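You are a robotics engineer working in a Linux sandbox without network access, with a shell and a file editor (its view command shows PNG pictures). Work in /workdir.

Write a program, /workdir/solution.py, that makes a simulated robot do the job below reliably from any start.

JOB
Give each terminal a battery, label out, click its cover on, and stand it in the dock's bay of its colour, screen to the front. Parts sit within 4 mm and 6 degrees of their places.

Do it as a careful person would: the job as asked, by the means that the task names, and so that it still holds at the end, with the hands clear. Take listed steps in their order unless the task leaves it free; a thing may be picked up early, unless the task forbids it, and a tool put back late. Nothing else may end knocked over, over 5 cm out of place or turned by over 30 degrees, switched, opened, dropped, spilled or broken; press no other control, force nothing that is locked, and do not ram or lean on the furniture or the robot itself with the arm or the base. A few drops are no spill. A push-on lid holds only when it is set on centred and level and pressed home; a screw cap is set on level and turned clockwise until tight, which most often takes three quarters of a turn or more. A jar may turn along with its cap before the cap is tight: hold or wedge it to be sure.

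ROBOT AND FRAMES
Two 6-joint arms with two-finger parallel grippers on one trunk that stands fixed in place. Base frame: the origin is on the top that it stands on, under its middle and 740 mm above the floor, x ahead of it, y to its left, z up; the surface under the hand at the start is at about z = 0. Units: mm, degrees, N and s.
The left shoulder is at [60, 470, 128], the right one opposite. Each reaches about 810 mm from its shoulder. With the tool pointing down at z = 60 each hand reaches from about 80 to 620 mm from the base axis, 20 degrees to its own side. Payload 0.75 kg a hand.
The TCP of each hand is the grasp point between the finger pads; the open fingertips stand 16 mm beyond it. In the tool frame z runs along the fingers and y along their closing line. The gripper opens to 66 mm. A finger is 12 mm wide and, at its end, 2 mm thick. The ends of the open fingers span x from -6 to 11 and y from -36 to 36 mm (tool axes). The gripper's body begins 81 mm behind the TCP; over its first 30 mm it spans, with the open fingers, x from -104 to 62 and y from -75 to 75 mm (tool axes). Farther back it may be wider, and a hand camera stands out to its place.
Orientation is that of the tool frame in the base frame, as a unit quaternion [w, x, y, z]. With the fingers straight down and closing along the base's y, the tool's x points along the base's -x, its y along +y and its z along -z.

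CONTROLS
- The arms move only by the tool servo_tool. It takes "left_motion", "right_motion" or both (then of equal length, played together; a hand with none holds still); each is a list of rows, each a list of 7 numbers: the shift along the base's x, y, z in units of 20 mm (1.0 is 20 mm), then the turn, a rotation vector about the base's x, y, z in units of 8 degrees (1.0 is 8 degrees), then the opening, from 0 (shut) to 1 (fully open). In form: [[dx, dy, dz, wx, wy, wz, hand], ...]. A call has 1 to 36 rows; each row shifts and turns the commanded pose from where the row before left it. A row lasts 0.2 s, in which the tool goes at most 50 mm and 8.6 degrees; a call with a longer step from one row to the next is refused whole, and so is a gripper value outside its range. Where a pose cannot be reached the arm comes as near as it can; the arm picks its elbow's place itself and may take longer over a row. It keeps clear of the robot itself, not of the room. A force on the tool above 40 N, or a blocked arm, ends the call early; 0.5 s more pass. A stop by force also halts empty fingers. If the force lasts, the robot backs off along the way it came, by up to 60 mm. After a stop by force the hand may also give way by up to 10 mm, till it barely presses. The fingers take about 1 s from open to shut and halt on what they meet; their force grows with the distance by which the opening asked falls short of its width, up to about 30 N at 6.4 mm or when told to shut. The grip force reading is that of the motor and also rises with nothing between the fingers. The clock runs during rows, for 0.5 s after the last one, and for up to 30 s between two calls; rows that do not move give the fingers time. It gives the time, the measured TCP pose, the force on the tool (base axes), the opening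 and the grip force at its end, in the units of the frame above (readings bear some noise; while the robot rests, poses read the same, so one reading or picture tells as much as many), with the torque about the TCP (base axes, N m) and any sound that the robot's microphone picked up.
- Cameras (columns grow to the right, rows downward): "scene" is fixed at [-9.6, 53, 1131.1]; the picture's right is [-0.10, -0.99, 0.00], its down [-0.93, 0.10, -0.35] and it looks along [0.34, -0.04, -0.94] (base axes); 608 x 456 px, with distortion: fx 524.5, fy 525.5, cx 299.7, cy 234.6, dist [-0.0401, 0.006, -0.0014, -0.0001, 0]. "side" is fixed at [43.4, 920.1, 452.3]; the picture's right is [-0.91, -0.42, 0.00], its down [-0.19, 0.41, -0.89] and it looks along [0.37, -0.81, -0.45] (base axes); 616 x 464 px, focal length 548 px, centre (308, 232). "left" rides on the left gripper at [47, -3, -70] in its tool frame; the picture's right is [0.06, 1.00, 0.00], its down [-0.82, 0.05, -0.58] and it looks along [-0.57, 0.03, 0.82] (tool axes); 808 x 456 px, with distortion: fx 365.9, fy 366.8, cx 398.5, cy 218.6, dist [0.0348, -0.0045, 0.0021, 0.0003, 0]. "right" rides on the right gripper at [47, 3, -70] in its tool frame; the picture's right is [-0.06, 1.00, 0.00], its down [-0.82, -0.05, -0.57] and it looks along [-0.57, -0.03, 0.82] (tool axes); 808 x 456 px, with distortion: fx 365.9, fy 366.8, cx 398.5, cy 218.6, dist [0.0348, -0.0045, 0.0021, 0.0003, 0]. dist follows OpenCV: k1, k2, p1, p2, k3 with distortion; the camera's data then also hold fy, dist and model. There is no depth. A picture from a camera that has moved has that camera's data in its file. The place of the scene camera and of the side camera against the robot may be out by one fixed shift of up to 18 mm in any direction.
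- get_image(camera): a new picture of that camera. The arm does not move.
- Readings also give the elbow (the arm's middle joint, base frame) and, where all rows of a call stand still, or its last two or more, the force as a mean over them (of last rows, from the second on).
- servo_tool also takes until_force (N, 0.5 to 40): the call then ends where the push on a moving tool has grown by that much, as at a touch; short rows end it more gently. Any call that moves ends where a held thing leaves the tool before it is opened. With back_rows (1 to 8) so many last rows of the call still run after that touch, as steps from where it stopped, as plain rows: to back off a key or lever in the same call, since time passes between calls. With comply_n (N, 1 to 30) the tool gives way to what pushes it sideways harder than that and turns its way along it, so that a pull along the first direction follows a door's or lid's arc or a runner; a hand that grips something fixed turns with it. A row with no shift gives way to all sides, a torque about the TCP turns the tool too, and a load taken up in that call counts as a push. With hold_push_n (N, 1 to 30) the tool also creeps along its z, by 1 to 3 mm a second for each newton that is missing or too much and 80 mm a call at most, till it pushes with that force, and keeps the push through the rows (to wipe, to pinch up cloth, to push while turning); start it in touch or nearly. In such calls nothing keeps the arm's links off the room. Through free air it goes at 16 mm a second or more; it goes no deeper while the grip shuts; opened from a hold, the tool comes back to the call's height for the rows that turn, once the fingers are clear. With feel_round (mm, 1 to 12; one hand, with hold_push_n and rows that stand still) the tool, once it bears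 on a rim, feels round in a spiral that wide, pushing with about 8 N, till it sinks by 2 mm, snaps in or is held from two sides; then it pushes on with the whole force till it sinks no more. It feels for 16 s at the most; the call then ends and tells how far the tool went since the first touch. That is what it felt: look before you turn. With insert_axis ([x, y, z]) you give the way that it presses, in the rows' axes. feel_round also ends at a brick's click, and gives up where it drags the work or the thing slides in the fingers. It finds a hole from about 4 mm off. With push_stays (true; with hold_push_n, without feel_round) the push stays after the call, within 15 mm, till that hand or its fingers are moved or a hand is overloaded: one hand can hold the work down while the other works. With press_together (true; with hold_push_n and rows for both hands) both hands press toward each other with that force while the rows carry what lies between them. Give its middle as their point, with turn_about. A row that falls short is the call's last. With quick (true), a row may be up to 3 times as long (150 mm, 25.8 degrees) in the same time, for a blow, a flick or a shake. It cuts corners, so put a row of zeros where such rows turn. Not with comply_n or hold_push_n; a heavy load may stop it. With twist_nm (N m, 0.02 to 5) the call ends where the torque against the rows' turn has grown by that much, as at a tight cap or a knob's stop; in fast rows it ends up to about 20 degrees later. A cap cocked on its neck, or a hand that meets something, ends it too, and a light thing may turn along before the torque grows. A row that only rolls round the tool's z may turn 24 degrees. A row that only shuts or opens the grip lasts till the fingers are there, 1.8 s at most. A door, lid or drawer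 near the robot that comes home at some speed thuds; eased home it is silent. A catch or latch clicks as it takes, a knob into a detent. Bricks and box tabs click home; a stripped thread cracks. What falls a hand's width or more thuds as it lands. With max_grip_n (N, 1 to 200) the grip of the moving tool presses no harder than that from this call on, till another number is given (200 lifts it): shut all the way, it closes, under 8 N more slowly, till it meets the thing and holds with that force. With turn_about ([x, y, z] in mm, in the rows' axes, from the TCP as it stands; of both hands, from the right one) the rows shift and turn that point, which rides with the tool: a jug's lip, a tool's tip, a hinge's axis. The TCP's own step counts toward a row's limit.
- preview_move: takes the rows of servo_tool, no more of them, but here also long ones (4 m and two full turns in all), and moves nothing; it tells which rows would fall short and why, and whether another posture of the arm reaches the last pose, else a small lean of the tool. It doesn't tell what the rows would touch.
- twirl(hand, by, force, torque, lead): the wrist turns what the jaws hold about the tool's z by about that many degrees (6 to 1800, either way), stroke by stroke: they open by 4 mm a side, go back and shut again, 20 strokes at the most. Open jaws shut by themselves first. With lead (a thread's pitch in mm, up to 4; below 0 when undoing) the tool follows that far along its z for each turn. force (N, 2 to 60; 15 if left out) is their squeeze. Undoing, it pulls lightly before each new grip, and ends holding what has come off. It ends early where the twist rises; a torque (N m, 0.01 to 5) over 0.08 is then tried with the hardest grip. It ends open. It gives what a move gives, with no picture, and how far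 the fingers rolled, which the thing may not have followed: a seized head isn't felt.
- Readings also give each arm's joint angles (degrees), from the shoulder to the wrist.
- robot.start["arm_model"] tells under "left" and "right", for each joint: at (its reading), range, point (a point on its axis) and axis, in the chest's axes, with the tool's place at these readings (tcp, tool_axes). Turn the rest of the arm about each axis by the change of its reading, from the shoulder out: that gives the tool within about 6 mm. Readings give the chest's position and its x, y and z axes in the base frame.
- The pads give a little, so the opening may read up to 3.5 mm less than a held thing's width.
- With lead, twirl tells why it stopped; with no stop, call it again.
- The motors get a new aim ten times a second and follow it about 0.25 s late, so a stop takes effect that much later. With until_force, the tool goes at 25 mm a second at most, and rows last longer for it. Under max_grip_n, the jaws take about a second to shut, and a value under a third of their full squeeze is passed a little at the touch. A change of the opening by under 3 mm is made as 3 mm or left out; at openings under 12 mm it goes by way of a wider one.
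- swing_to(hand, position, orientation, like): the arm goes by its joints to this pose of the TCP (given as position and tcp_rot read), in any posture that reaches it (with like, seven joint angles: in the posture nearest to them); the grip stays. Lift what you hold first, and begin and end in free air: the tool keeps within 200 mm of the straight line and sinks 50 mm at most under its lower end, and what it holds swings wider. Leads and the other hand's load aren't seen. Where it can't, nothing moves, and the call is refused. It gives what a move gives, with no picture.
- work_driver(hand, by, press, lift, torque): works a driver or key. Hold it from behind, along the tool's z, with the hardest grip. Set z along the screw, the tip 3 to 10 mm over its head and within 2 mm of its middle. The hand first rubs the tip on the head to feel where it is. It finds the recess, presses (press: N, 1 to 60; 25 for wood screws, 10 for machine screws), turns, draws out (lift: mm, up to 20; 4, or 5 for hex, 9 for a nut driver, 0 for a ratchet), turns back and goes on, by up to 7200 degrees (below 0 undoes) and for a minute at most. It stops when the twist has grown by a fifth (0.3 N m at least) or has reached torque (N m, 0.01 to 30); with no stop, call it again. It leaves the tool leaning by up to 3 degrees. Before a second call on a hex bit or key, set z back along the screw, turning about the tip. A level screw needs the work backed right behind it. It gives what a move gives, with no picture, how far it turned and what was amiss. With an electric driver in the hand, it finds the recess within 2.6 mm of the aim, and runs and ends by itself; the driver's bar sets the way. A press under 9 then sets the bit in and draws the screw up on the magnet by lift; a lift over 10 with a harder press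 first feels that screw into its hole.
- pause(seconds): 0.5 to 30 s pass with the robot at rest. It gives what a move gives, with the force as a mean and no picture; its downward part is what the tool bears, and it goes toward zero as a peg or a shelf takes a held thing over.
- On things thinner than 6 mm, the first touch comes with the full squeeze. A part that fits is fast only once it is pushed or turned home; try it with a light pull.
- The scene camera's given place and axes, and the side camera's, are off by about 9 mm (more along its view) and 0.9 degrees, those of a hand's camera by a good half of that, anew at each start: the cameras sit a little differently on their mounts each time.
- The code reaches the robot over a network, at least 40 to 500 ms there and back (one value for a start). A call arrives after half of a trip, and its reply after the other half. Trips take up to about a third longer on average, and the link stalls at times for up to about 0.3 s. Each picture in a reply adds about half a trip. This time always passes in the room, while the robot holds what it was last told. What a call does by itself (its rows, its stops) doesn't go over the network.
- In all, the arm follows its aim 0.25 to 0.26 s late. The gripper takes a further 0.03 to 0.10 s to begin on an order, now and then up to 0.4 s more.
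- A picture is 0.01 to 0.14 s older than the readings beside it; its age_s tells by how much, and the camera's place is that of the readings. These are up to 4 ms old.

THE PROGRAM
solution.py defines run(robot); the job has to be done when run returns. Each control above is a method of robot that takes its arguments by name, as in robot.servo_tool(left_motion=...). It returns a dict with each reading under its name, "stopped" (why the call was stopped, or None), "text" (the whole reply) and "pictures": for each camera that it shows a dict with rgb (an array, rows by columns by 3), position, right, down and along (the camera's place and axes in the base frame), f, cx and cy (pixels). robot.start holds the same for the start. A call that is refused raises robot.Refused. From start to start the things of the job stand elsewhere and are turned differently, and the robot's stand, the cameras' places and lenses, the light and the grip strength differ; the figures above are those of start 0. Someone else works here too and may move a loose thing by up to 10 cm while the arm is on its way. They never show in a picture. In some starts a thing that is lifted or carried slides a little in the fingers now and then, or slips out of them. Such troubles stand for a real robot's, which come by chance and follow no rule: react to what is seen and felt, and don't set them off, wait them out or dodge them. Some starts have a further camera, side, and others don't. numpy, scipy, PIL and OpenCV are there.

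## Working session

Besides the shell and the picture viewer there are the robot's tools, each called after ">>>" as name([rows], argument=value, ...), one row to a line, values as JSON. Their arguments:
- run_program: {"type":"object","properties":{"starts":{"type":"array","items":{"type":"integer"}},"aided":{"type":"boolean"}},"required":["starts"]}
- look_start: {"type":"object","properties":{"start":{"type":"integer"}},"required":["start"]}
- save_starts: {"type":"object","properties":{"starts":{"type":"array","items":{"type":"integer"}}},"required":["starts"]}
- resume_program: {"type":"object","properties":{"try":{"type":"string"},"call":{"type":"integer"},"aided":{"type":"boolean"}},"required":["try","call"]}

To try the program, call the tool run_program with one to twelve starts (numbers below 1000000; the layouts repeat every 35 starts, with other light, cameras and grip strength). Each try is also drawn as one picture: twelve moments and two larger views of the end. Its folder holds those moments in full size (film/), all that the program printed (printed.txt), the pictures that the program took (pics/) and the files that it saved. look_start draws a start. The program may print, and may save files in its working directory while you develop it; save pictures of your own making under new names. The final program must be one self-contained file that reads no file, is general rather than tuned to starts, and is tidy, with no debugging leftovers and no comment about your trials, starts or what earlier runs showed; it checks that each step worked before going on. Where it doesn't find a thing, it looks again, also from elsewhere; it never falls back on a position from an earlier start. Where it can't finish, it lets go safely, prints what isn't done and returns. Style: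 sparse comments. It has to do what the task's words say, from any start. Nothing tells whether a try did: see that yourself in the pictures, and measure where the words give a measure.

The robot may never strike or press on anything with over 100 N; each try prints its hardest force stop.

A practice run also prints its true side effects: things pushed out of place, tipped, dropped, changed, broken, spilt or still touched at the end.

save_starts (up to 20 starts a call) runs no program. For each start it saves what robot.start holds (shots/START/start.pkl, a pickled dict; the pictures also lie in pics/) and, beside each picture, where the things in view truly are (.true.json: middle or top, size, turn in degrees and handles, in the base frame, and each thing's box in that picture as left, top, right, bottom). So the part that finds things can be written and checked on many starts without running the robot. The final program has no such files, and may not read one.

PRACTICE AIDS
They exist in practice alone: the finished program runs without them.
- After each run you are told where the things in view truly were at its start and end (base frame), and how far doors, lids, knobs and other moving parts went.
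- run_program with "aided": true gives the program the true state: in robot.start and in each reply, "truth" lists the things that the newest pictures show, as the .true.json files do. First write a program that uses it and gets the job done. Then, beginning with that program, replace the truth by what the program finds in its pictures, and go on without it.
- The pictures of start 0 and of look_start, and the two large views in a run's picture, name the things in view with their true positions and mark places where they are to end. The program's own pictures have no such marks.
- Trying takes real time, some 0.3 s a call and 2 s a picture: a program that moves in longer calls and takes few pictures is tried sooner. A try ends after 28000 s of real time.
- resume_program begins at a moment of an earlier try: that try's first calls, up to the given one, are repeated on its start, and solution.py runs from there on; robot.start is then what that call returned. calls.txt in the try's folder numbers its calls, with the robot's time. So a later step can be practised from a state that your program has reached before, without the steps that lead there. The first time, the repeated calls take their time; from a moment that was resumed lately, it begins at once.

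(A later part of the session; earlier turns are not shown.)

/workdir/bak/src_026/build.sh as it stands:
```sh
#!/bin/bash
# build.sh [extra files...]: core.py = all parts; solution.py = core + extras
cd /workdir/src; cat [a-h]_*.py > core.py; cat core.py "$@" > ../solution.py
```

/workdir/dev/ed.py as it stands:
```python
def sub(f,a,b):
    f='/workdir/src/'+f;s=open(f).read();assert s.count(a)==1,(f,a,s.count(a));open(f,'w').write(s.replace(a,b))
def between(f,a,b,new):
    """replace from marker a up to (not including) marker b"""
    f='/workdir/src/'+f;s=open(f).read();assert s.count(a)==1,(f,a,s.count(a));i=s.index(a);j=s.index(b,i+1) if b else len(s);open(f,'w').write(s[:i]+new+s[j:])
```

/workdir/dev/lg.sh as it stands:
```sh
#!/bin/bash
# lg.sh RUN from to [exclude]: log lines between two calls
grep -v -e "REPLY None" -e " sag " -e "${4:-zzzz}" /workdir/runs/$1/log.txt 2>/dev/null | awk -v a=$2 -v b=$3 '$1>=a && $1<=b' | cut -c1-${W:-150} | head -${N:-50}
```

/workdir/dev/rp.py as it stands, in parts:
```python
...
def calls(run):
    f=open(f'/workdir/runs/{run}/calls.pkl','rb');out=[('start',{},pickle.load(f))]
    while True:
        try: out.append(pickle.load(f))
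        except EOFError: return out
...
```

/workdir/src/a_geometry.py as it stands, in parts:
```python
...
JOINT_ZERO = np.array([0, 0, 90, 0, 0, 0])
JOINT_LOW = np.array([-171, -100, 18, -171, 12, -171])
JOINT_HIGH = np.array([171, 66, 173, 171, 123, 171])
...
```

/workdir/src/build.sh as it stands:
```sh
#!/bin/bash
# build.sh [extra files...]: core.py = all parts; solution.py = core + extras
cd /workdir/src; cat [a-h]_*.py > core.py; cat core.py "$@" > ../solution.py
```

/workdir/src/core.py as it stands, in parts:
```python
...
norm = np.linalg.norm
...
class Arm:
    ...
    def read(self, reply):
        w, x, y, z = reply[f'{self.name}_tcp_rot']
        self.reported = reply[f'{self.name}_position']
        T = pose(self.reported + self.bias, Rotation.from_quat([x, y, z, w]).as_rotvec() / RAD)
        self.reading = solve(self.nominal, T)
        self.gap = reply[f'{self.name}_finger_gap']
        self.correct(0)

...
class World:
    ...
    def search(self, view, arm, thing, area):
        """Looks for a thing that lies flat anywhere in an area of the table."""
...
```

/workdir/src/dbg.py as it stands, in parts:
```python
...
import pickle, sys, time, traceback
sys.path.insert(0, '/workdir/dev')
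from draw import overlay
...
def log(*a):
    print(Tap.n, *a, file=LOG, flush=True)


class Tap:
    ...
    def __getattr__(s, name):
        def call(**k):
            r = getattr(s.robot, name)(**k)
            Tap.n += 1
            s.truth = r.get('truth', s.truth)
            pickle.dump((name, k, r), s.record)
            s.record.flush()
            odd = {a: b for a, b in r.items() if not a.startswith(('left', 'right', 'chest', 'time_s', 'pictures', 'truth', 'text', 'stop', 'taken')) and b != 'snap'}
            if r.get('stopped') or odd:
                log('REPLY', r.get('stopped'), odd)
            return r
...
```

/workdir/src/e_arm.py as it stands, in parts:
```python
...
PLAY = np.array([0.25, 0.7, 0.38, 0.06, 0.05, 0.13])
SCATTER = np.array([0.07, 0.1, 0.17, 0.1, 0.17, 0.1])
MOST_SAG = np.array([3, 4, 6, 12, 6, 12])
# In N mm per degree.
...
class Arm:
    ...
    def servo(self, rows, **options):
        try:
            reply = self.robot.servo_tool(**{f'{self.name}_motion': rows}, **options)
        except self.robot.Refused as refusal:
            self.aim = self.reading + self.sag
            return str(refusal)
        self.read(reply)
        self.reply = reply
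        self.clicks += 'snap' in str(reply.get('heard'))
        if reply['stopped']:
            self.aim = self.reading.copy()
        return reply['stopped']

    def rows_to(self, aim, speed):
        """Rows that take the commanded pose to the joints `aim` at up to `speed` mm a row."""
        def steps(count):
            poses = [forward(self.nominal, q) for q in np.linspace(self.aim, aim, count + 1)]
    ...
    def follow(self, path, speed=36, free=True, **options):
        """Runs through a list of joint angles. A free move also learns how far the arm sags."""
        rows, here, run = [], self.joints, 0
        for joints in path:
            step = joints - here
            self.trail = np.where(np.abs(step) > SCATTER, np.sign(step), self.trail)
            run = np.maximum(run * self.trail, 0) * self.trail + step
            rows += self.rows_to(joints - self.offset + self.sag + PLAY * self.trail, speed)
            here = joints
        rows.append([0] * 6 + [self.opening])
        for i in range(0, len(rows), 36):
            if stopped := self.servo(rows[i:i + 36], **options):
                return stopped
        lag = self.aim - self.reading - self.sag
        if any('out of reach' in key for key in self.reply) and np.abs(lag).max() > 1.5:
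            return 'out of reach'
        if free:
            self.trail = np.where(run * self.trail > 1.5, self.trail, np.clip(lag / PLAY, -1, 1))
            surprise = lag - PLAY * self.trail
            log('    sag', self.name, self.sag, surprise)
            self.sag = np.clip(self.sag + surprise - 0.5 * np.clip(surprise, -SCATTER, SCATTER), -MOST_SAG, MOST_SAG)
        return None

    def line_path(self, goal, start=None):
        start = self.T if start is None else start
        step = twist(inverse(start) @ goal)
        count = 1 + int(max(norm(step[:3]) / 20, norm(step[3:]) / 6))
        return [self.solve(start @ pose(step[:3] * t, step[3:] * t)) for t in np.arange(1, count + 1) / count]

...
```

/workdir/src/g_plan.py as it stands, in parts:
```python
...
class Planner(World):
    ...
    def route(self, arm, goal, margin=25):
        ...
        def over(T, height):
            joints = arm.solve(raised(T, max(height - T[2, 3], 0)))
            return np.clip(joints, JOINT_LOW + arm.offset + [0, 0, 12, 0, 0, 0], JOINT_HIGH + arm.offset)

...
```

```bash
cd /workdir; cat dev/dry.py; cat > tmp/al.py <<'E'
import re,glob,sys,numpy as np,collections
# convergence of align: sequences of misses
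c=collections.Counter();bad=[]
for f in sorted(glob.glob('/workdir/runs/02[26]_*/log.txt')):
    seq=[];last=-9
    for l in open(f):
        m=re.match(r'(\d+)\s+align \[(.*)\] ',l)
        if m:
            v=np.array(m[2].split(),float);n=int(m[1])
            if n-last>2: seq=[]
            last=n;seq.append(np.linalg.norm(v))
            if len(seq)>=3 and min(seq[-3:])>3: bad.append((f.split('/')[3],n,np.round(seq[-3:],1).tolist()))
            c[len(seq)]+=1
print(c);print([b for b in bad if '85' not in b[0]][:40])
S=[]
for f in sorted(glob.glob('/workdir/runs/02[26]_*/log.txt')):
    if '85' in f: continue
    S+=[np.array(m[1].split(),float) for l in open(f) if (m:=re.search(r'sag \w+ \[(.*?)\]',l))]
S=np.array(S);print(np.percentile(S,[0,.1,1,50,99,99.9,100],axis=0).round(1))
E
./py tmp/al.py; grep -l "out of reach" runs/02[2-6]_*/log.txt; grep -h "out of reach" runs/02[2-6]_*/log.txt | cut -c1-220 | head -20
```

```text
"""dry run of the planner from a world state: no pictures, perfect arms"""
from rp import *
from core import *
import core
class Dry:
    def __init__(s,start): s.start=start;s.rows=0
def dry(w,verbose=False):
    core.log=(lambda *a:print('   ',*a) if a[0] in('pick','put','handover','drag') else None) if verbose else lambda *a:None
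    st=dict(rows=0,minroom=99,picks=0)
    def follow(arm,path,speed=36,free=True,**k):
        for q in path:
            if arm.margin(q)<-2: print('   LIMIT',arm.name,q)
        arm.reading=arm.reading+path[-1]-arm.joints;arm.correct(0)
    def grip(arm,gap,**k):
        arm.gap=gap;arm.opening=gap/66
        if gap==0: st['picks']+=1;arm.gap=min((t for t in w.things if t is not w.dock),key=lambda t:t.shape.body.distance(apply(inverse(t.T)@arm.T,[(3,0,14)]))[0]).shape.surface[:,0].max()*2
    def look(arm,survey=False):
        arm.gap=arm.gap if arm.held else arm.opening*66
        for t in w.things: t.seen=True
    for a in w.arms:
        a.follow=follow.__get__(a);a.grip=grip.__get__(a);a.wipe=lambda *a:None;a.push=(lambda s,*k:setattr(s,'clicks',s.clicks+1)).__get__(a);a.reply={'heard':'snap','left_contact_force':0,'right_contact_force':0}
    w.look=look;w.find_lost=lambda:[setattr(t,'known',True) for t in w.things];w.survey=lambda:None
    t=time.process_time();w.work();print('picks',st['picks'],'cpu %.0f'%(time.process_time()-t))
def surveyed(run):
    L=calls(run);lg=open(f'/workdir/runs/{run}/log.txt').read().split('\n')
    n=[int(l.split()[0]) for l in lg if ' look ' in l];p=[int(l.split()[0]) for l in lg if ' pick ' in l]
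    n=max(k for k in n if not p or k<=p[0]);w,arm=at(run,n,L);w.look(arm,True);return w
if __name__=='__main__':
    for run in sys.argv[1:]:
        if run=='-v': continue
        w=survey(run) if run<'011' else surveyed(run);print(run,marks(w),twist(w.dock.T)[[0,1,5]]);dry(w,'-v' in sys.argv)
Counter({1: 812, 2: 762, 3: 477, 4: 269, 5: 106, 6: 45, 7: 12, 8: 6, 9: 4, 10: 4})
[('022_start22', 426, [5.9, 4.4, 4.1]), ('022_start29', 155, [4.8, 5.1, 3.3]), ('022_start39', 521, [8.2, 4.9, 3.5]), ('022_start41', 352, [3.1, 3.5, 3.0]), ('022_start41', 354, [3.5, 3.0, 3.0]), ('022_start43', 240, [4.1, 3.7, 3.1]), ('022_start51', 473, [5.0, 5.6, 3.7]), ('022_start69', 273, [8.2, 3.1, 6.3]), ('022_start69', 408, [3.3, 3.1, 3.3]), ('026_start81', 129, [5.6, 3.2, 4.6]), ('026_start82', 147, [6.2, 7.2, 3.1]), ('026_start82', 249, [3.0, 3.7, 3.7]), ('026_start87', 237, [3.4, 4.0, 4.2]), ('026_start87', 506, [4.6, 3.2, 4.9]), ('026_start87', 508, [3.2, 4.9, 5.6]), ('026_start88', 71, [3.4, 4.6, 3.9]), ('026_start88', 497, [3.0, 3.0, 3.6]), ('026_start89', 284, [4.7, 3.9, 3.7]), ('026_start89', 286, [3.9, 3.7, 4.5]), ('026_start89', 356, [3.0, 3.4, 5.7]), ('026_start89', 370, [3.7, 4.1, 3.1]), ('026_start91', 175, [11.0, 4.8, 9.0]), ('026_start93', 255, [4.1, 3.6, 3.6]), ('026_start96', 126, [3.9, 4.5, 3.2])]
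[[-1.6 -3.  -3.6 -5.8 -4.8 -6.7]
 [-1.4 -2.7 -3.4 -5.7 -4.7 -6.2]
 [-1.1 -2.  -2.5 -4.9 -3.8 -5. ]
 [ 0.   0.1 -0.6  0.2 -0.1  0. ]
 [ 1.4  2.   2.3  4.9  1.8  4.9]
 [ 1.7  3.2  3.2  6.1  2.2  5.7]
 [ 1.9  3.2  4.4  6.7  2.3  6.1]]
```

```bash
cd /workdir; cat > tmp/e.py <<'E'
import sys;sys.path.insert(0,'/workdir/dev')
from ed import *
sub('a_geometry.py','[-171, -100, 18, -171, 12, -171]','[-171, -100, 29, -171, 12, -171]')
sub('g_plan.py','JOINT_LOW + arm.offset + [0, 0, 12, 0, 0, 0], JOINT_HIGH + arm.offset','JOINT_LOW + arm.offset, JOINT_HIGH + arm.offset')
sub('e_arm.py','''        if reply['stopped']:
            self.aim = self.reading.copy()
        return reply['stopped']
''','''        if reply['stopped']:
            self.aim = self.reading.copy()
        elif any('out of reach' in key for key in reply) and np.abs(self.aim - self.reading - self.sag).max() > 1.5:
            self.aim = self.reading + self.sag
            return 'out of reach'
        return reply['stopped']
''')
between('e_arm.py','        lag = self.aim - self.reading - self.sag','    def line_path','''        if free:
            lag = self.aim - self.reading - self.sag
            self.trail = np.where(run * self.trail > 1.5, self.trail, np.clip(lag / PLAY, -1, 1))
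            surprise = lag - PLAY * self.trail
            log('    sag', self.name, self.sag, surprise)
            sag = self.sag + surprise - 0.5 * np.clip(surprise, -SCATTER, SCATTER)
            # More than the arm can sag means that the robot's aim is not the one kept here.
            self.sag = np.clip(sag, -MOST_SAG, MOST_SAG)
            self.aim = self.aim + self.sag - sag
        return None

''')
sub('e_arm.py','MOST_SAG = np.array([3, 4, 6, 12, 6, 12])','MOST_SAG = np.array([2, 3, 4, 7, 5, 7])')
sub('dbg.py',"if not a.startswith(('left', 'right', 'chest', 'time_s', 'pictures', 'truth', 'text', 'stop', 'taken')) and b != 'snap'}","if 'of reach' in a or not a.startswith(('left', 'right', 'chest', 'time_s', 'pictures', 'truth', 'text', 'stop', 'taken')) and b != 'snap'}")
E
python3 tmp/e.py; src/build.sh dbg.py; cat > tmp/oor.py <<'E'
from rp import *
for run in sys.argv[1:]:
    for n,(name,k,r) in enumerate(calls(run)):
        for key in r:
            if 'of reach' in key: h=key.split()[0];print(run,n,len(list(k.values())[0]),str(r[key])[:110],r[h+'_joint angles'])
E
./py tmp/oor.py $(ls runs | grep -e ^026 -e ^025) | cut -c1-220 | head -40
```

```text
025_start36 389 5 row 2 (row 2: joint 2, 5 at its end (1 is at the shoulder); short by 7.0 mm and 0.0 degrees) [82.6, 71.1, 0.0, 16.0, -42.9, 124.0, -142.9]
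026_start85 26 21 row 19 (row 19: the arm is stretched; short by 12.0 mm and 4.0 degrees) [56.7, 60.3, 0.0, 16.3, 2.5, 106.3, -107.1]
```

```bash
cd /workdir; (./py dev/dry.py $(ls runs | grep ^026) > tmp/d1.txt 2>&1 &  ./py dev/dry.py $(ls runs | grep ^022) > tmp/d2.txt 2>&1; wait); cat tmp/d1.txt tmp/d2.txt | paste - - | cut -c1-120
```

```text
026_start79 +.....+++++++ [441.   36.3  -0.4]	picks 20 cpu 22
026_start81 +.....++.++.+ [490.4  38.8  -0.3]	picks 20 cpu 17
026_start82 +....++++++++ [490.  -61.6  -0. ]	picks 19 cpu 15
026_start84 +.......+.+.+ [492.6  43.9   0.5]	picks 20 cpu 17
026_start85 +....++++++++ [495.1  -5.    0.6]	picks 20 cpu 17
026_start87 +......++.+++ [490.2 -59.4   0.2]	picks 19 cpu 15
026_start88 +......+.++++ [489.1  39.4   0.2]	picks 20 cpu 17
026_start89 +.....++.++++ [497.  -12.3   0.1]	picks 20 cpu 18
026_start91 +......+.++++ [495.4  44.3   0.5]	picks 20 cpu 18
026_start93 +......+..+++ [491.2 -65.6  -0.4]	picks 20 cpu 15
026_start94 +....+.++.++. [492.3  36.8  -0.1]	picks 20 cpu 16
026_start96 +.........+++ [491.5  -1.1   0.9]	picks 20 cpu 18
022_start22 +....++..+.++ [345.6 -62.7   0.2]	picks 20 cpu 41
022_start29 +.....+++++++ [499.7 -11.6   0. ]	picks 20 cpu 16
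022_start36 +......+...++ [503.  -12.3  -0. ]	picks 19 cpu 17
022_start37 +.....++..+++ [442.7  38.7  -0.3]	picks 20 cpu 21
022_start39 +.....+.+++++ [437.7  35.1  -0.1]	picks 20 cpu 21
022_start40 +....+.++...+ [492.7  37.9  -0. ]	picks 20 cpu 18
022_start41 +.....+++++++ [496.4 -15.8  -0.1]	picks 20 cpu 19
022_start43 +......++++++ [486.  -16.8  -0.3]	picks 20 cpu 18
022_start45 +.......+++++ [496.7  -8.2   0.6]	picks 20 cpu 18
022_start51 +......++.x++ [439.5 -62.1  -0.5]	picks 19 cpu 17
022_start55 +....++.+++.+ [443.7  35.8  -0.1]	picks 20 cpu 23
022_start69 +.....++...++ [442.9 -61.1  -0.2]	picks 20 cpu 20
```

```bash
cd /workdir; ls runs | cut -c1-3 | uniq -c | tr '\n' ' '; echo; cat > tmp/sl.py <<'E'
import glob,re
for f in sorted(glob.glob('/workdir/runs/*/log.txt')):
    L=open(f).read().split('\n');pick=None
    for i,l in enumerate(L):
        if re.match(r'\d+ (pick|put|handover|held|clasp|seated|docked|SLIP)',l): pick=l
        if 'left the tool' in l:
            nx=next((x for x in L[i:] if re.match(r'\d+ (pick|found)',x)),'')
            print(f.split('/')[3],l.split()[0],'|',(pick or '')[:40],'|',nx[:90])
E
python3 tmp/sl.py; N=24 dev/lg.sh 025_start36 370 396
```

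```text
      1 002       1 004       1 005       2 006       3 007       1 008       1 009       4 010       3 011       2 012       1 013       3 014       2 015       1 016       2 017       3 018       2 019       6 020       1 021      12 022       2 023       2 024      12 025      12 026 
017_start1 41 | 40 clasp battery 35.0 | 
017_start1 41 | 40 clasp battery 35.0 | 
017_start1 <run_path>.Setback: | 40 clasp battery 35.0 | 
018_start0 98 | 86 held [-0.7 -0.   0.2 -0.1 -0.   0.4] | 
018_start1 39 | 38 clasp battery 35.0 | 44 pick battery left [360.1  86.3   0.   -0.    0.   82.5] [ -0.   -3.   26.  127.3 127.3 
018_start1 345 | 333 held [-0.3  0.  -1.5 -0.1 -0.1  0.1] | 
020_start13 181 | 180 held [-0.   0.  -1.2 -0.1  1.   0.2] | 186 pick battery right [239.1 -95.7  -0.   -0.   -0.  116.8] [ -0.   -3.   26.  127.3 127.
020_start13 285 | 284 put blue terminal [230. -10.   0.    | 291 pick battery right [ 552.2 -407.2    0.     0.    -0.    -2. ] [ -0.   -3.   26.  127.
020_start22 259 | 258 clasp blue terminal 55.6 | 264 pick blue terminal left [157.5 295.1   0.    0.   -0.   76.8] [ -0.  -11.   20.  127.3
022_start22 179 | 178 put red terminal [210. -10.   0.   0 | 186 pick red terminal left [182.6 142.5   0.   -0.   -0.   66.6] [ -0.  -11.   20.  127.3 
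022_start22 311 | 310 clasp blue terminal 55.6 | 316 pick blue terminal left [156.8 298.   -0.   -0.   -0.   69. ] [ -0.  -11.   20.  127.3
022_start22 342 | 341 clasp battery 35.1 | 347 pick battery right [  19.4 -136.8   -0.    -0.    -0.    10.2] [   0.     3.    26.   
022_start55 35 | 34 put green terminal [210. -10.   0.    | 39 pick green terminal left [ 261.9  104.3   -0.1   -0.     0.  -121.9] [ -0.  -11.   20. 
022_start69 251 | 250 handover [160.   50.  250.   84.9  3 | 255 pick red terminal right [231.1 -26.4  -0.1   0.   -0.  118.6] [ -0.  -11.   20.  127.3
025_start0 1158 | 1157 clasp yellow terminal 55.4 | 1165 found yellow terminal [231.  -17.2  -1.4  -0.1  -0.2  92. ] 0 False
025_start13 166 | 165 put red terminal [230. -10.   0.   0 | 173 found red terminal [340.9 128.8  -0.3   0.1  -0.2  94.8] 0 False
025_start13 187 | 186 put red terminal [230. -10.   0.   0 | 195 found red terminal [287.   37.5  -1.   -0.1  -0.2  93.3] 0 False
025_start13 721 | 720 put yellow terminal [230. -10.   0.  | 728 found yellow terminal [311.7 447.4   0.5  -0.8   0.1  64.7] 0 False
025_start69 59 | 58 held [ 0.2  0.   1.8  0.   0.7 -0. ] | 66 found battery [246.5 -81.1  -0.4   0.3  -0.3 117.6] 0 False
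026_start87 390 | 389 clasp yellow terminal 55.5 | 397 found yellow terminal [281.3 447.2  -0.1  -0.2   0.5 132.2] 0 False
371 look l ++.+++... 1.3s
373 look l +++.+.... 0.4s
373 found red terminal [ 331.5  221.5   27.   120.    12.6 -122. ] 90 True
373 pick red terminal left [ 331.5  221.5   27.   120.    12.6 -122. ] [-27.   -1.7  16.3 -63.2  78.  -78. ]
375 look l .+..+.... 0.1s
377 look l .+..+.... 0.1s
377   align [0.6 1.4 0.6] 0.8
379 look l .+....... 0.1s
379   align [-0.2  0.5  0.3] 0.7
380 clasp red terminal 32.4
382 look l .+..+.... 0.1s
382 held [ 0.6 -0.1 -0.3 -0.   0.3 -0.6]
382 put red terminal [245.7   2.6  17.9 -20.9  36.2  57.5]
384 look l .++.+.... 0.1s
386 look l .++.+.... 0.1s
389 SETBACK the left arm was stopped
391 pick red terminal right [247.5   2.6   0.    0.    0.   60.8] [ -0.  -11.   20.  127.3 127.3   0. ]
394 look r +x...+... 0.2s
394 SETBACK the red terminal is not where it was
```

```bash
cd /workdir; rm -rf runs/00* runs/01* runs/020_* runs/021_* runs/023_* runs/024_*; src/build.sh dbg.py x_slip.py; cp -r src bak/src_027
```

```text
(no output)
```

>>> run_program(starts=[2,16,22,36,69,85,97,98,100,101,102,103])

```text
start 2: the program ran to its end; ended at 1055 s after 722 calls; force stops 1, the hardest at 43 N; side effects: none; picture: runs/027_start2/film.png
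truly, at the start (base frame, mm): red terminal middle [214.0, 277.0, 11.0], turned 88.0 degrees; battery pack middle [231.0, -18.0, 9.0], turned 27.0 degrees; yellow terminal middle [349.0, 515.0, 11.0], turned -78.0 degrees; battery pack middle [193.0, -183.0, 9.0], turned 67.0 degrees; green terminal middle [316.0, 168.0, 11.0], turned 117.0 degrees; battery pack middle [176.0, -315.0, 9.0], turned 38.0 degrees; blue terminal middle [365.0, 406.0, 11.0], turned 109.0 degrees; battery pack middle [313.0, -118.0, 9.0], turned 140.0 degrees; battery cover middle [336.0, 26.0, 6.0], turned 32.0 degrees; battery cover middle [340.0, -211.0, 6.0], turned -69.0 degrees; battery cover middle [438.0, -237.0, 6.0], turned -87.0 degrees; battery cover middle [379.0, -409.0, 6.0], turned -84.0 degrees; terminal leaflet middle [578.0, 380.0, 133.0], turned -87.0 degrees
truly, at the end (base frame, mm): red terminal middle [444.0, 173.0, 92.0], turned 90.0 degrees; battery pack middle [452.0, 173.0, 103.0], turned 89.0 degrees; yellow terminal middle [445.0, 84.0, 92.0], turned 90.0 degrees; battery pack middle [454.0, -97.0, 103.0], turned 91.0 degrees; green terminal middle [445.0, -7.0, 92.0], turned 90.0 degrees; battery pack middle [452.0, 84.0, 103.0], turned 90.0 degrees; blue terminal middle [445.0, -97.0, 92.0], turned 90.0 degrees; battery pack middle [455.0, -7.0, 103.0], turned 90.0 degrees; battery cover middle [462.0, -7.0, 104.0], turned 90.0 degrees; battery cover middle [461.0, -97.0, 104.0], turned -90.0 degrees; battery cover middle [461.0, 173.0, 104.0], turned -90.0 degrees; battery cover middle [461.0, 84.0, 104.0], turned -90.0 degrees; terminal leaflet middle [578.0, 380.0, 133.0], turned -87.0 degrees
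the left arm was stopped
slip
slip
slip
the red terminal is not where it was
slip
the cover is not where it was
the cover has moved
the right arm was stopped
the blue terminal is not where it was
the right arm was stopped
calls 722 wall 2299 cpu 82

start 16: the program ran to its end; ended at 1059 s after 936 calls; force stops 0; side effects: none; picture: runs/027_start16/film.png
truly, at the start (base frame, mm): red terminal middle [263.0, 173.0, 11.0], turned 87.0 degrees; battery pack middle [138.0, -297.0, 9.0], turned -18.0 degrees; yellow terminal middle [341.0, 441.0, 11.0], turned 132.0 degrees; battery pack middle [306.0, -109.0, 9.0], turned 97.0 degrees; green terminal middle [256.0, 35.0, 11.0], turned 120.0 degrees; battery pack middle [549.0, -479.0, 9.0], turned -120.0 degrees; blue terminal middle [281.0, 282.0, 11.0], turned -79.0 degrees; battery pack middle [189.0, -574.0, 9.0], turned -72.0 degrees; battery cover middle [345.0, -214.0, 6.0], turned -97.0 degrees; battery cover middle [250.0, -264.0, 6.0], turned -97.0 degrees; battery cover middle [437.0, -404.0, 6.0], turned -71.0 degrees; battery cover middle [264.0, -376.0, 6.0], turned -168.0 degrees; terminal leaflet middle [582.0, 261.0, 133.0], turned -87.0 degrees
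truly, at the end (base frame, mm): red terminal middle [444.0, 74.0, 92.0], turned 90.0 degrees; battery pack middle [452.0, 73.0, 103.0], turned 90.0 degrees; yellow terminal middle [341.0, 441.0, 11.0], turned 132.0 degrees; battery pack middle [455.0, -108.0, 103.0], turned 90.0 degrees; green terminal middle [444.0, -108.0, 92.0], turned 90.0 degrees; battery pack middle [221.0, -12.0, 18.0], turned 91.0 degrees; blue terminal middle [234.0, -12.0, 11.0], turned 91.0 degrees; battery pack middle [189.0, -574.0, 9.0], turned -72.0 degrees; battery cover middle [461.0, -108.0, 104.0], turned -90.0 degrees; battery cover middle [461.0, 74.0, 104.0], turned -90.0 degrees; battery cover middle [231.0, 70.0, 6.0], turned 91.0 degrees; battery cover middle [264.0, -376.0, 6.0], turned -168.0 degrees; terminal leaflet middle [582.0, 261.0, 133.0], turned -87.0 degrees; steel roller middle [405.0, 725.0, 24.0], turned -90.0 degrees
slip
slip
slip
the cover does not go on the blue terminal
the cover does not go on the blue terminal
slip
the cover does not go on the blue terminal
the cover does not go on the blue terminal
the cover does not go on the blue terminal
the cover does not go on the blue terminal
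the cover does not go on the blue terminal
the cover does not go on the blue terminal
the cover does not go on the blue terminal
no place for the yellow terminal
no place for the yellow terminal
no place for the yellow terminal
RuntimeError: too many: no place for the yellow terminal
calls 936 wall 2514 cpu 85

start 22: the program ran to its end; ended at 2486 s after 1129 calls; force stops 0; side effects: none; picture: runs/027_start22/film.png
truly, at the start (base frame, mm): red terminal middle [162.0, 194.0, 11.0], turned 90.0 degrees; battery pack middle [-36.0, -259.0, 9.0], turned -10.0 degrees; yellow terminal middle [248.0, 404.0, 11.0], turned 84.0 degrees; battery pack middle [174.0, -108.0, 9.0], turned -113.0 degrees; green terminal middle [210.0, 98.0, 11.0], turned 88.0 degrees; battery pack middle [9.0, -137.0, 9.0], turned 14.0 degrees; blue terminal middle [154.0, 297.0, 11.0], turned 72.0 degrees; battery pack middle [440.0, -389.0, 9.0], turned -59.0 degrees; battery cover middle [228.0, -195.0, 6.0], turned -74.0 degrees; battery cover middle [116.0, -250.0, 6.0], turned -102.0 degrees; battery cover middle [253.0, -398.0, 6.0], turned -79.0 degrees; battery cover middle [139.0, -350.0, 6.0], turned -124.0 degrees; terminal leaflet middle [481.0, 263.0, 133.0], turned -91.0 degrees
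truly, at the end (base frame, mm): red terminal middle [105.0, -66.0, 29.0], turned 14.0 degrees; battery pack middle [355.0, -198.0, 103.0], turned 90.0 degrees; yellow terminal middle [233.0, -10.0, 11.0], turned 0.0 degrees; battery pack middle [354.0, -107.0, 103.0], turned 90.0 degrees; green terminal middle [344.0, -107.0, 92.0], turned 90.0 degrees; battery pack middle [102.0, -54.0, 36.0], turned 14.0 degrees; blue terminal middle [345.0, -198.0, 92.0], turned 90.0 degrees; battery pack middle [99.0, -62.0, 9.0], turned 85.0 degrees; battery cover middle [361.0, -107.0, 104.0], turned -90.0 degrees; battery cover middle [102.0, -54.0, 45.0], turned -166.0 degrees; battery cover middle [362.0, -198.0, 104.0], turned -90.0 degrees; battery cover middle [139.0, -350.0, 6.0], turned -124.0 degrees; terminal leaflet middle [481.0, 263.0, 133.0], turned -91.0 degrees; steel roller middle [305.0, 725.0, 24.0], turned -90.0 degrees; steel roller middle [305.0, 769.0, 24.0], turned -90.0 degrees; brake roller middle [305.0, 811.0, 24.0], turned -90.0 degrees
slip
slip
the red terminal is not where it was
slip
slip
the red terminal or its bay is not to be seen
the red terminal or its bay is not to be seen
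the red terminal or its bay is not to be seen
the red terminal or its bay is not to be seen
the red terminal or its bay is not to be seen
the red terminal or its bay is not to be seen
the red terminal or its bay is not to be seen
the red terminal or its bay is not to be seen
no battery is to be seen
no battery is to be seen
no battery is to be seen
RuntimeError: too many: no battery is to be seen
calls 1129 wall 4717 cpu 410

start 36: the program ran to its end; ended at 772 s after 529 calls; force stops 0; side effects: none; picture: runs/027_start36/film.png
truly, at the start (base frame, mm): red terminal middle [338.0, 243.0, 11.0], turned 93.0 degrees; battery pack middle [356.0, 86.0, 9.0], turned 83.0 degrees; yellow terminal middle [349.0, 487.0, 11.0], turned -79.0 degrees; battery pack middle [247.0, -460.0, 9.0], turned -42.0 degrees; green terminal middle [238.0, 51.0, 11.0], turned 90.0 degrees; battery pack middle [230.0, -363.0, 9.0], turned 78.0 degrees; blue terminal middle [369.0, 333.0, 11.0], turned 86.0 degrees; battery pack middle [124.0, -106.0, 9.0], turned 80.0 degrees; battery cover middle [334.0, -74.0, 6.0], turned 180.0 degrees; battery cover middle [321.0, -162.0, 6.0], turned -116.0 degrees; battery cover middle [351.0, -292.0, 6.0], turned -122.0 degrees; battery cover middle [497.0, -478.0, 6.0], turned 31.0 degrees; terminal leaflet middle [639.0, 316.0, 133.0], turned -90.0 degrees
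truly, at the end (base frame, mm): red terminal middle [494.0, 124.0, 92.0], turned 90.0 degrees; battery pack middle [502.0, -58.0, 103.0], turned 90.0 degrees; yellow terminal middle [349.0, 487.0, 11.0], turned -79.0 degrees; battery pack middle [247.0, -460.0, 9.0], turned -42.0 degrees; green terminal middle [494.0, -58.0, 92.0], turned 90.0 degrees; battery pack middle [77.0, 69.0, 27.0], turned -130.0 degrees; blue terminal middle [81.0, 56.0, 28.0], turned -136.0 degrees; battery pack middle [504.0, 124.0, 103.0], turned 90.0 degrees; battery cover middle [511.0, -58.0, 104.0], turned -90.0 degrees; battery cover middle [511.0, 124.0, 104.0], turned -90.0 degrees; battery cover middle [83.0, 76.0, 28.0], turned -38.0 degrees; battery cover middle [497.0, -478.0, 6.0], turned 31.0 degrees
slip
slip
slip
slip
no free way for the left arm
no free way for the left arm
no free way for the left arm
no free way for the left arm
no free way for the left arm
no free way for the left arm
no free way for the left arm
no free way for the left arm
no free way for the left arm
no free way for the left arm
no free way for the left arm
no free way for the left arm
RuntimeError: too many: no free way for the left arm
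calls 529 wall 1677 cpu 112

start 69: the program ran to its end; ended at 701 s after 538 calls; force stops 0; side effects: none; picture: runs/027_start69/film.png
truly, at the start (base frame, mm): red terminal middle [245.0, 199.0, 11.0], turned 92.0 degrees; battery pack middle [221.0, -412.0, 9.0], turned -122.0 degrees; yellow terminal middle [254.0, 456.0, 11.0], turned -23.0 degrees; battery pack middle [196.0, 46.0, 9.0], turned -40.0 degrees; green terminal middle [316.0, 91.0, 11.0], turned 98.0 degrees; battery pack middle [461.0, -323.0, 9.0], turned 79.0 degrees; blue terminal middle [352.0, 294.0, 11.0], turned 84.0 degrees; battery pack middle [85.0, -227.0, 9.0], turned 72.0 degrees; battery cover middle [291.0, -144.0, 6.0], turned -90.0 degrees; battery cover middle [240.0, -278.0, 6.0], turned -97.0 degrees; battery cover middle [427.0, -395.0, 6.0], turned -90.0 degrees; battery cover middle [477.0, -505.0, 6.0], turned -116.0 degrees; terminal leaflet middle [567.0, 275.0, 133.0], turned -86.0 degrees
truly, at the end (base frame, mm): red terminal middle [445.0, 74.0, 92.0], turned 90.0 degrees; battery pack middle [452.0, -17.0, 103.0], turned 90.0 degrees; yellow terminal middle [445.0, -17.0, 92.0], turned 90.0 degrees; green terminal middle [446.0, -108.0, 92.0], turned 90.0 degrees; battery pack middle [453.0, -107.0, 103.0], turned 90.0 degrees; blue terminal middle [445.0, -198.0, 92.0], turned 90.0 degrees; battery pack middle [455.0, -198.0, 103.0], turned 90.0 degrees; battery cover middle [462.0, -108.0, 104.0], turned -90.0 degrees; battery cover middle [461.0, 74.0, 104.0], turned -90.0 degrees; battery cover middle [461.0, -198.0, 104.0], turned -90.0 degrees; battery cover middle [461.0, -17.0, 104.0], turned -90.0 degrees; terminal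 leaflet middle [567.0, 275.0, 133.0], turned -86.0 degrees; steel roller middle [405.0, 725.0, 24.0], turned -90.0 degrees
slip
the right arm was stopped
the battery is not where it was
the right arm was stopped
calls 538 wall 1667 cpu 59

start 85: the program ran to its end; ended at 825 s after 604 calls; force stops 0; side effects: none; picture: runs/027_start85/film.png
truly, at the start (base frame, mm): red terminal middle [254.0, 191.0, 11.0], turned 73.0 degrees; battery pack middle [204.0, -60.0, 9.0], turned 149.0 degrees; yellow terminal middle [312.0, 458.0, 11.0], turned 129.0 degrees; battery pack middle [275.0, -263.0, 9.0], turned 30.0 degrees; green terminal middle [374.0, -35.0, 11.0], turned -85.0 degrees; battery pack middle [237.0, -173.0, 9.0], turned -131.0 degrees; blue terminal middle [426.0, 223.0, 11.0], turned 118.0 degrees; battery pack middle [465.0, -544.0, 9.0], turned -67.0 degrees; battery cover middle [401.0, -151.0, 6.0], turned -16.0 degrees; battery cover middle [482.0, -262.0, 6.0], turned -98.0 degrees; battery cover middle [495.0, -350.0, 6.0], turned -102.0 degrees; battery cover middle [348.0, -424.0, 6.0], turned -128.0 degrees; terminal leaflet middle [629.0, 358.0, 133.0], turned -90.0 degrees
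truly, at the end (base frame, mm): red terminal middle [495.0, 123.0, 92.0], turned 90.0 degrees; battery pack middle [503.0, -57.0, 103.0], turned 91.0 degrees; yellow terminal middle [494.0, 33.0, 92.0], turned 90.0 degrees; battery pack middle [505.0, -147.0, 103.0], turned 90.0 degrees; green terminal middle [494.0, -56.0, 92.0], turned 90.0 degrees; battery pack middle [502.0, 122.0, 103.0], turned 90.0 degrees; blue terminal middle [495.0, -147.0, 92.0], turned 90.0 degrees; battery cover middle [511.0, -56.0, 104.0], turned -90.0 degrees; battery cover middle [512.0, 123.0, 104.0], turned -90.0 degrees; battery cover middle [511.0, -147.0, 104.0], turned -90.0 degrees; battery cover middle [511.0, 33.0, 104.0], turned -90.0 degrees; terminal leaflet middle [629.0, 358.0, 133.0], turned -90.0 degrees
slip
slip
the blue terminal is not where it was
slip
slip
calls 604 wall 1893 cpu 64

start 97: the program ran to its end; ended at 966 s after 674 calls; force stops 0; side effects: none; picture: runs/027_start97/film.png
truly, at the start (base frame, mm): red terminal middle [331.0, 241.0, 11.0], turned 82.0 degrees; battery pack middle [418.0, 88.0, 9.0], turned 178.0 degrees; yellow terminal middle [308.0, 451.0, 11.0], turned -68.0 degrees; battery pack middle [304.0, -324.0, 9.0], turned -45.0 degrees; green terminal middle [267.0, 62.0, 11.0], turned 96.0 degrees; battery pack middle [238.0, -64.0, 9.0], turned 118.0 degrees; blue terminal middle [291.0, 337.0, 11.0], turned 97.0 degrees; battery pack middle [291.0, -208.0, 9.0], turned -121.0 degrees; battery cover middle [405.0, -119.0, 6.0], turned 170.0 degrees; battery cover middle [404.0, -213.0, 6.0], turned -119.0 degrees; battery cover middle [396.0, -320.0, 6.0], turned -114.0 degrees; battery cover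 middle [509.0, -417.0, 6.0], turned -52.0 degrees; terminal leaflet middle [602.0, 327.0, 133.0], turned -80.0 degrees
truly, at the end (base frame, mm): red terminal middle [495.0, 124.0, 92.0], turned 90.0 degrees; battery pack middle [503.0, 33.0, 103.0], turned 90.0 degrees; yellow terminal middle [495.0, 33.0, 92.0], turned 90.0 degrees; battery pack middle [505.0, -148.0, 103.0], turned 90.0 degrees; green terminal middle [495.0, -57.0, 92.0], turned 90.0 degrees; battery pack middle [502.0, -57.0, 103.0], turned 90.0 degrees; blue terminal middle [495.0, -148.0, 92.0], turned 90.0 degrees; battery pack middle [502.0, 123.0, 103.0], turned 90.0 degrees; battery cover middle [511.0, 124.0, 104.0], turned 90.0 degrees; battery cover middle [511.0, -57.0, 104.0], turned -90.0 degrees; battery cover middle [511.0, -148.0, 104.0], turned -90.0 degrees; battery cover middle [512.0, 33.0, 104.0], turned -90.0 degrees; terminal leaflet middle [602.0, 327.0, 133.0], turned -80.0 degrees
slip
slip
slip
the left arm was stopped
slip
calls 674 wall 2140 cpu 79

start 98: the program ran to its end; ended at 1127 s after 962 calls; force stops 0; side effects: terminal cover is still touched; picture: runs/027_start98/film.png
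truly, at the start (base frame, mm): red terminal middle [267.0, 289.0, 11.0], turned 85.0 degrees; battery pack middle [190.0, 32.0, 9.0], turned 98.0 degrees; yellow terminal middle [286.0, 560.0, 11.0], turned 104.0 degrees; battery pack middle [262.0, -249.0, 9.0], turned -86.0 degrees; green terminal middle [347.0, 141.0, 11.0], turned 80.0 degrees; battery pack middle [287.0, -49.0, 9.0], turned -26.0 degrees; blue terminal middle [387.0, 423.0, 11.0], turned -178.0 degrees; battery pack middle [166.0, -124.0, 9.0], turned -79.0 degrees; battery cover middle [390.0, -10.0, 6.0], turned 97.0 degrees; battery cover middle [332.0, -146.0, 6.0], turned -27.0 degrees; battery cover middle [445.0, -249.0, 6.0], turned 24.0 degrees; battery cover middle [410.0, -410.0, 6.0], turned 128.0 degrees; terminal leaflet middle [621.0, 387.0, 133.0], turned -86.0 degrees
truly, at the end (base frame, mm): red terminal middle [495.0, 172.0, 92.0], turned 90.0 degrees; battery pack middle [503.0, 172.0, 103.0], turned 90.0 degrees; yellow terminal middle [286.0, 560.0, 11.0], turned 104.0 degrees; battery pack middle [262.0, -249.0, 9.0], turned -86.0 degrees; green terminal middle [495.0, -8.0, 92.0], turned 90.0 degrees; battery pack middle [505.0, -8.0, 103.0], turned 90.0 degrees; blue terminal middle [228.0, -12.0, 11.0], turned 89.0 degrees; battery pack middle [215.0, -12.0, 18.0], turned 89.0 degrees; battery cover middle [216.0, -11.0, 40.0], turned 89.0 degrees; battery cover middle [511.0, -8.0, 104.0], turned -90.0 degrees; battery cover middle [512.0, 172.0, 104.0], turned 90.0 degrees; battery cover middle [410.0, -410.0, 6.0], turned 128.0 degrees; terminal leaflet middle [621.0, 387.0, 133.0], turned -86.0 degrees
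slip
the cover is not where it was
the cover is not where it was
the cover is not where it was
the cover is not where it was
slip
slip
slip
the cover does not go on the blue terminal
the cover does not go on the blue terminal
the cover does not go on the blue terminal
the cover does not go on the blue terminal
the cover does not go on the blue terminal
the cover does not go on the blue terminal
the cover does not go on the blue terminal
the cover does not go on the blue terminal
RuntimeError: too many: the cover does not go on the blue terminal
calls 962 wall 2631 cpu 78

start 100: the program ran to its end; ended at 866 s after 543 calls; force stops 0; side effects: none; picture: runs/027_start100/film.png
truly, at the start (base frame, mm): red terminal middle [361.0, 222.0, 11.0], turned 85.0 degrees; battery pack middle [381.0, -92.0, 9.0], turned 138.0 degrees; yellow terminal middle [208.0, 338.0, 11.0], turned 169.0 degrees; battery pack middle [191.0, -158.0, 9.0], turned -122.0 degrees; green terminal middle [312.0, 0.0, 11.0], turned -104.0 degrees; battery pack middle [304.0, -135.0, 9.0], turned -98.0 degrees; blue terminal middle [345.0, 347.0, 11.0], turned 117.0 degrees; battery pack middle [257.0, -386.0, 9.0], turned -114.0 degrees; battery cover middle [406.0, -169.0, 6.0], turned -86.0 degrees; battery cover middle [326.0, -251.0, 6.0], turned -102.0 degrees; battery cover middle [464.0, -372.0, 6.0], turned -53.0 degrees; battery cover middle [337.0, -463.0, 6.0], turned -3.0 degrees; terminal leaflet middle [627.0, 312.0, 133.0], turned -87.0 degrees
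truly, at the end (base frame, mm): red terminal middle [495.0, 124.0, 92.0], turned 90.0 degrees; battery pack middle [502.0, -57.0, 103.0], turned 90.0 degrees; yellow terminal middle [495.0, 33.0, 92.0], turned 89.0 degrees; battery pack middle [505.0, 33.0, 103.0], turned 89.0 degrees; green terminal middle [495.0, -57.0, 92.0], turned 90.0 degrees; battery pack middle [502.0, 124.0, 103.0], turned 90.0 degrees; blue terminal middle [495.0, -146.0, 92.0], turned 90.0 degrees; battery pack middle [505.0, -147.0, 103.0], turned 90.0 degrees; battery cover middle [512.0, -57.0, 104.0], turned -90.0 degrees; battery cover middle [511.0, 124.0, 104.0], turned -90.0 degrees; battery cover middle [511.0, 32.0, 104.0], turned -91.0 degrees; battery cover middle [511.0, -146.0, 104.0], turned 90.0 degrees; terminal leaflet middle [627.0, 312.0, 133.0], turned -87.0 degrees
the battery is not where it was
slip
slip
slip
slip
calls 543 wall 1870 cpu 56

start 101: the program ran to its end; ended at 1128 s after 632 calls; force stops 0; side effects: none; picture: runs/027_start101/film.png
truly, at the start (base frame, mm): red terminal middle [252.0, 134.0, 11.0], turned 86.0 degrees; battery pack middle [416.0, -339.0, 9.0], turned -159.0 degrees; yellow terminal middle [247.0, 402.0, 11.0], turned 118.0 degrees; battery pack middle [171.0, -285.0, 9.0], turned 163.0 degrees; green terminal middle [262.0, -22.0, 11.0], turned -4.0 degrees; battery pack middle [210.0, -199.0, 9.0], turned 142.0 degrees; blue terminal middle [223.0, 244.0, 11.0], turned 108.0 degrees; battery pack middle [257.0, -551.0, 9.0], turned 129.0 degrees; battery cover middle [314.0, -201.0, 6.0], turned 161.0 degrees; battery cover middle [274.0, -298.0, 6.0], turned -64.0 degrees; battery cover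 middle [272.0, -407.0, 6.0], turned -92.0 degrees; battery cover middle [377.0, -509.0, 6.0], turned -75.0 degrees; terminal leaflet middle [536.0, 268.0, 133.0], turned -88.0 degrees
truly, at the end (base frame, mm): red terminal middle [394.0, 73.0, 92.0], turned 90.0 degrees; battery pack middle [402.0, 73.0, 103.0], turned 90.0 degrees; yellow terminal middle [395.0, -16.0, 92.0], turned 90.0 degrees; battery pack middle [405.0, -198.0, 103.0], turned 90.0 degrees; green terminal middle [395.0, -106.0, 92.0], turned 90.0 degrees; battery pack middle [403.0, -105.0, 103.0], turned 90.0 degrees; blue terminal middle [395.0, -198.0, 92.0], turned 90.0 degrees; battery pack middle [402.0, -16.0, 103.0], turned 90.0 degrees; battery cover middle [411.0, -16.0, 104.0], turned -90.0 degrees; battery cover middle [412.0, -106.0, 104.0], turned -90.0 degrees; battery cover middle [411.0, 73.0, 104.0], turned -90.0 degrees; battery cover middle [411.0, -198.0, 104.0], turned -90.0 degrees; terminal leaflet middle [536.0, 268.0, 133.0], turned -88.0 degrees; steel roller middle [355.0, 725.0, 24.0], turned -90.0 degrees; steel roller middle [355.0, 769.0, 24.0], turned -90.0 degrees
slip
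slip
slip
slip
the right arm was stopped
calls 632 wall 2286 cpu 78

start 102: the program ran to its end; ended at 1027 s after 773 calls; force stops 0; side effects: none; picture: runs/027_start102/film.png
truly, at the start (base frame, mm): red terminal middle [386.0, 281.0, 11.0], turned 94.0 degrees; battery pack middle [302.0, -156.0, 9.0], turned 93.0 degrees; yellow terminal middle [259.0, 495.0, 11.0], turned 78.0 degrees; battery pack middle [213.0, 81.0, 9.0], turned 164.0 degrees; green terminal middle [343.0, 69.0, 11.0], turned 42.0 degrees; battery pack middle [518.0, -222.0, 9.0], turned 71.0 degrees; blue terminal middle [225.0, 325.0, 11.0], turned 54.0 degrees; battery pack middle [246.0, -441.0, 9.0], turned -18.0 degrees; battery cover middle [353.0, -70.0, 6.0], turned 25.0 degrees; battery cover middle [405.0, -211.0, 6.0], turned -80.0 degrees; battery cover middle [333.0, -297.0, 6.0], turned -116.0 degrees; battery cover middle [420.0, -406.0, 6.0], turned 40.0 degrees; terminal leaflet middle [628.0, 410.0, 133.0], turned -89.0 degrees
truly, at the end (base frame, mm): red terminal middle [495.0, 173.0, 92.0], turned 90.0 degrees; battery pack middle [505.0, -98.0, 103.0], turned 90.0 degrees; yellow terminal middle [495.0, 83.0, 92.0], turned 90.0 degrees; battery pack middle [502.0, 173.0, 103.0], turned 90.0 degrees; green terminal middle [495.0, -7.0, 92.0], turned 90.0 degrees; blue terminal middle [495.0, -98.0, 92.0], turned 90.0 degrees; battery pack middle [505.0, 84.0, 103.0], turned 90.0 degrees; battery cover middle [511.0, -7.0, 104.0], turned 90.0 degrees; battery cover middle [511.0, 173.0, 104.0], turned -90.0 degrees; battery cover middle [511.0, -98.0, 104.0], turned -90.0 degrees; battery cover middle [512.0, 83.0, 104.0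], turned 90.0 degrees; terminal leaflet middle [628.0, 410.0, 133.0], turned -89.0 degrees
the left arm was stopped
slip
the right arm was stopped
slip
slip
slip
calls 773 wall 2306 cpu 81

start 103: the program ran to its end; ended at 892 s after 616 calls; force stops 0; side effects: none; picture: runs/027_start103/film.png
truly, at the start (base frame, mm): red terminal middle [140.0, 283.0, 11.0], turned 82.0 degrees; battery pack middle [167.0, 42.0, 9.0], turned -76.0 degrees; yellow terminal middle [245.0, 534.0, 11.0], turned 144.0 degrees; battery pack middle [241.0, -61.0, 9.0], turned -107.0 degrees; green terminal middle [200.0, 158.0, 11.0], turned -53.0 degrees; battery pack middle [160.0, -309.0, 9.0], turned -6.0 degrees; blue terminal middle [247.0, 378.0, 11.0], turned 87.0 degrees; battery pack middle [455.0, -354.0, 9.0], turned 178.0 degrees; battery cover middle [205.0, -137.0, 6.0], turned -107.0 degrees; battery cover middle [261.0, -252.0, 6.0], turned -92.0 degrees; battery cover middle [275.0, -333.0, 6.0], turned -103.0 degrees; battery cover middle [309.0, -463.0, 6.0], turned 23.0 degrees; terminal leaflet middle [479.0, 408.0, 133.0], turned -90.0 degrees
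truly, at the end (base frame, mm): red terminal middle [344.0, 172.0, 92.0], turned 90.0 degrees; battery pack middle [352.0, 172.0, 103.0], turned 90.0 degrees; yellow terminal middle [345.0, 82.0, 92.0], turned 90.0 degrees; battery pack middle [355.0, -7.0, 103.0], turned 90.0 degrees; green terminal middle [345.0, -8.0, 92.0], turned 90.0 degrees; battery pack middle [355.0, -97.0, 103.0], turned 91.0 degrees; blue terminal middle [345.0, -96.0, 92.0], turned 91.0 degrees; battery pack middle [352.0, 82.0, 103.0], turned 90.0 degrees; battery cover middle [361.0, -8.0, 104.0], turned -90.0 degrees; battery cover middle [361.0, 172.0, 104.0], turned -90.0 degrees; battery cover middle [361.0, -96.0, 104.0], turned -89.0 degrees; battery cover middle [361.0, 82.0, 104.0], turned 90.0 degrees; terminal leaflet middle [479.0, 408.0, 133.0], turned -90.0 degrees
slip
slip
slip
slip
calls 616 wall 1997 cpu 94
```

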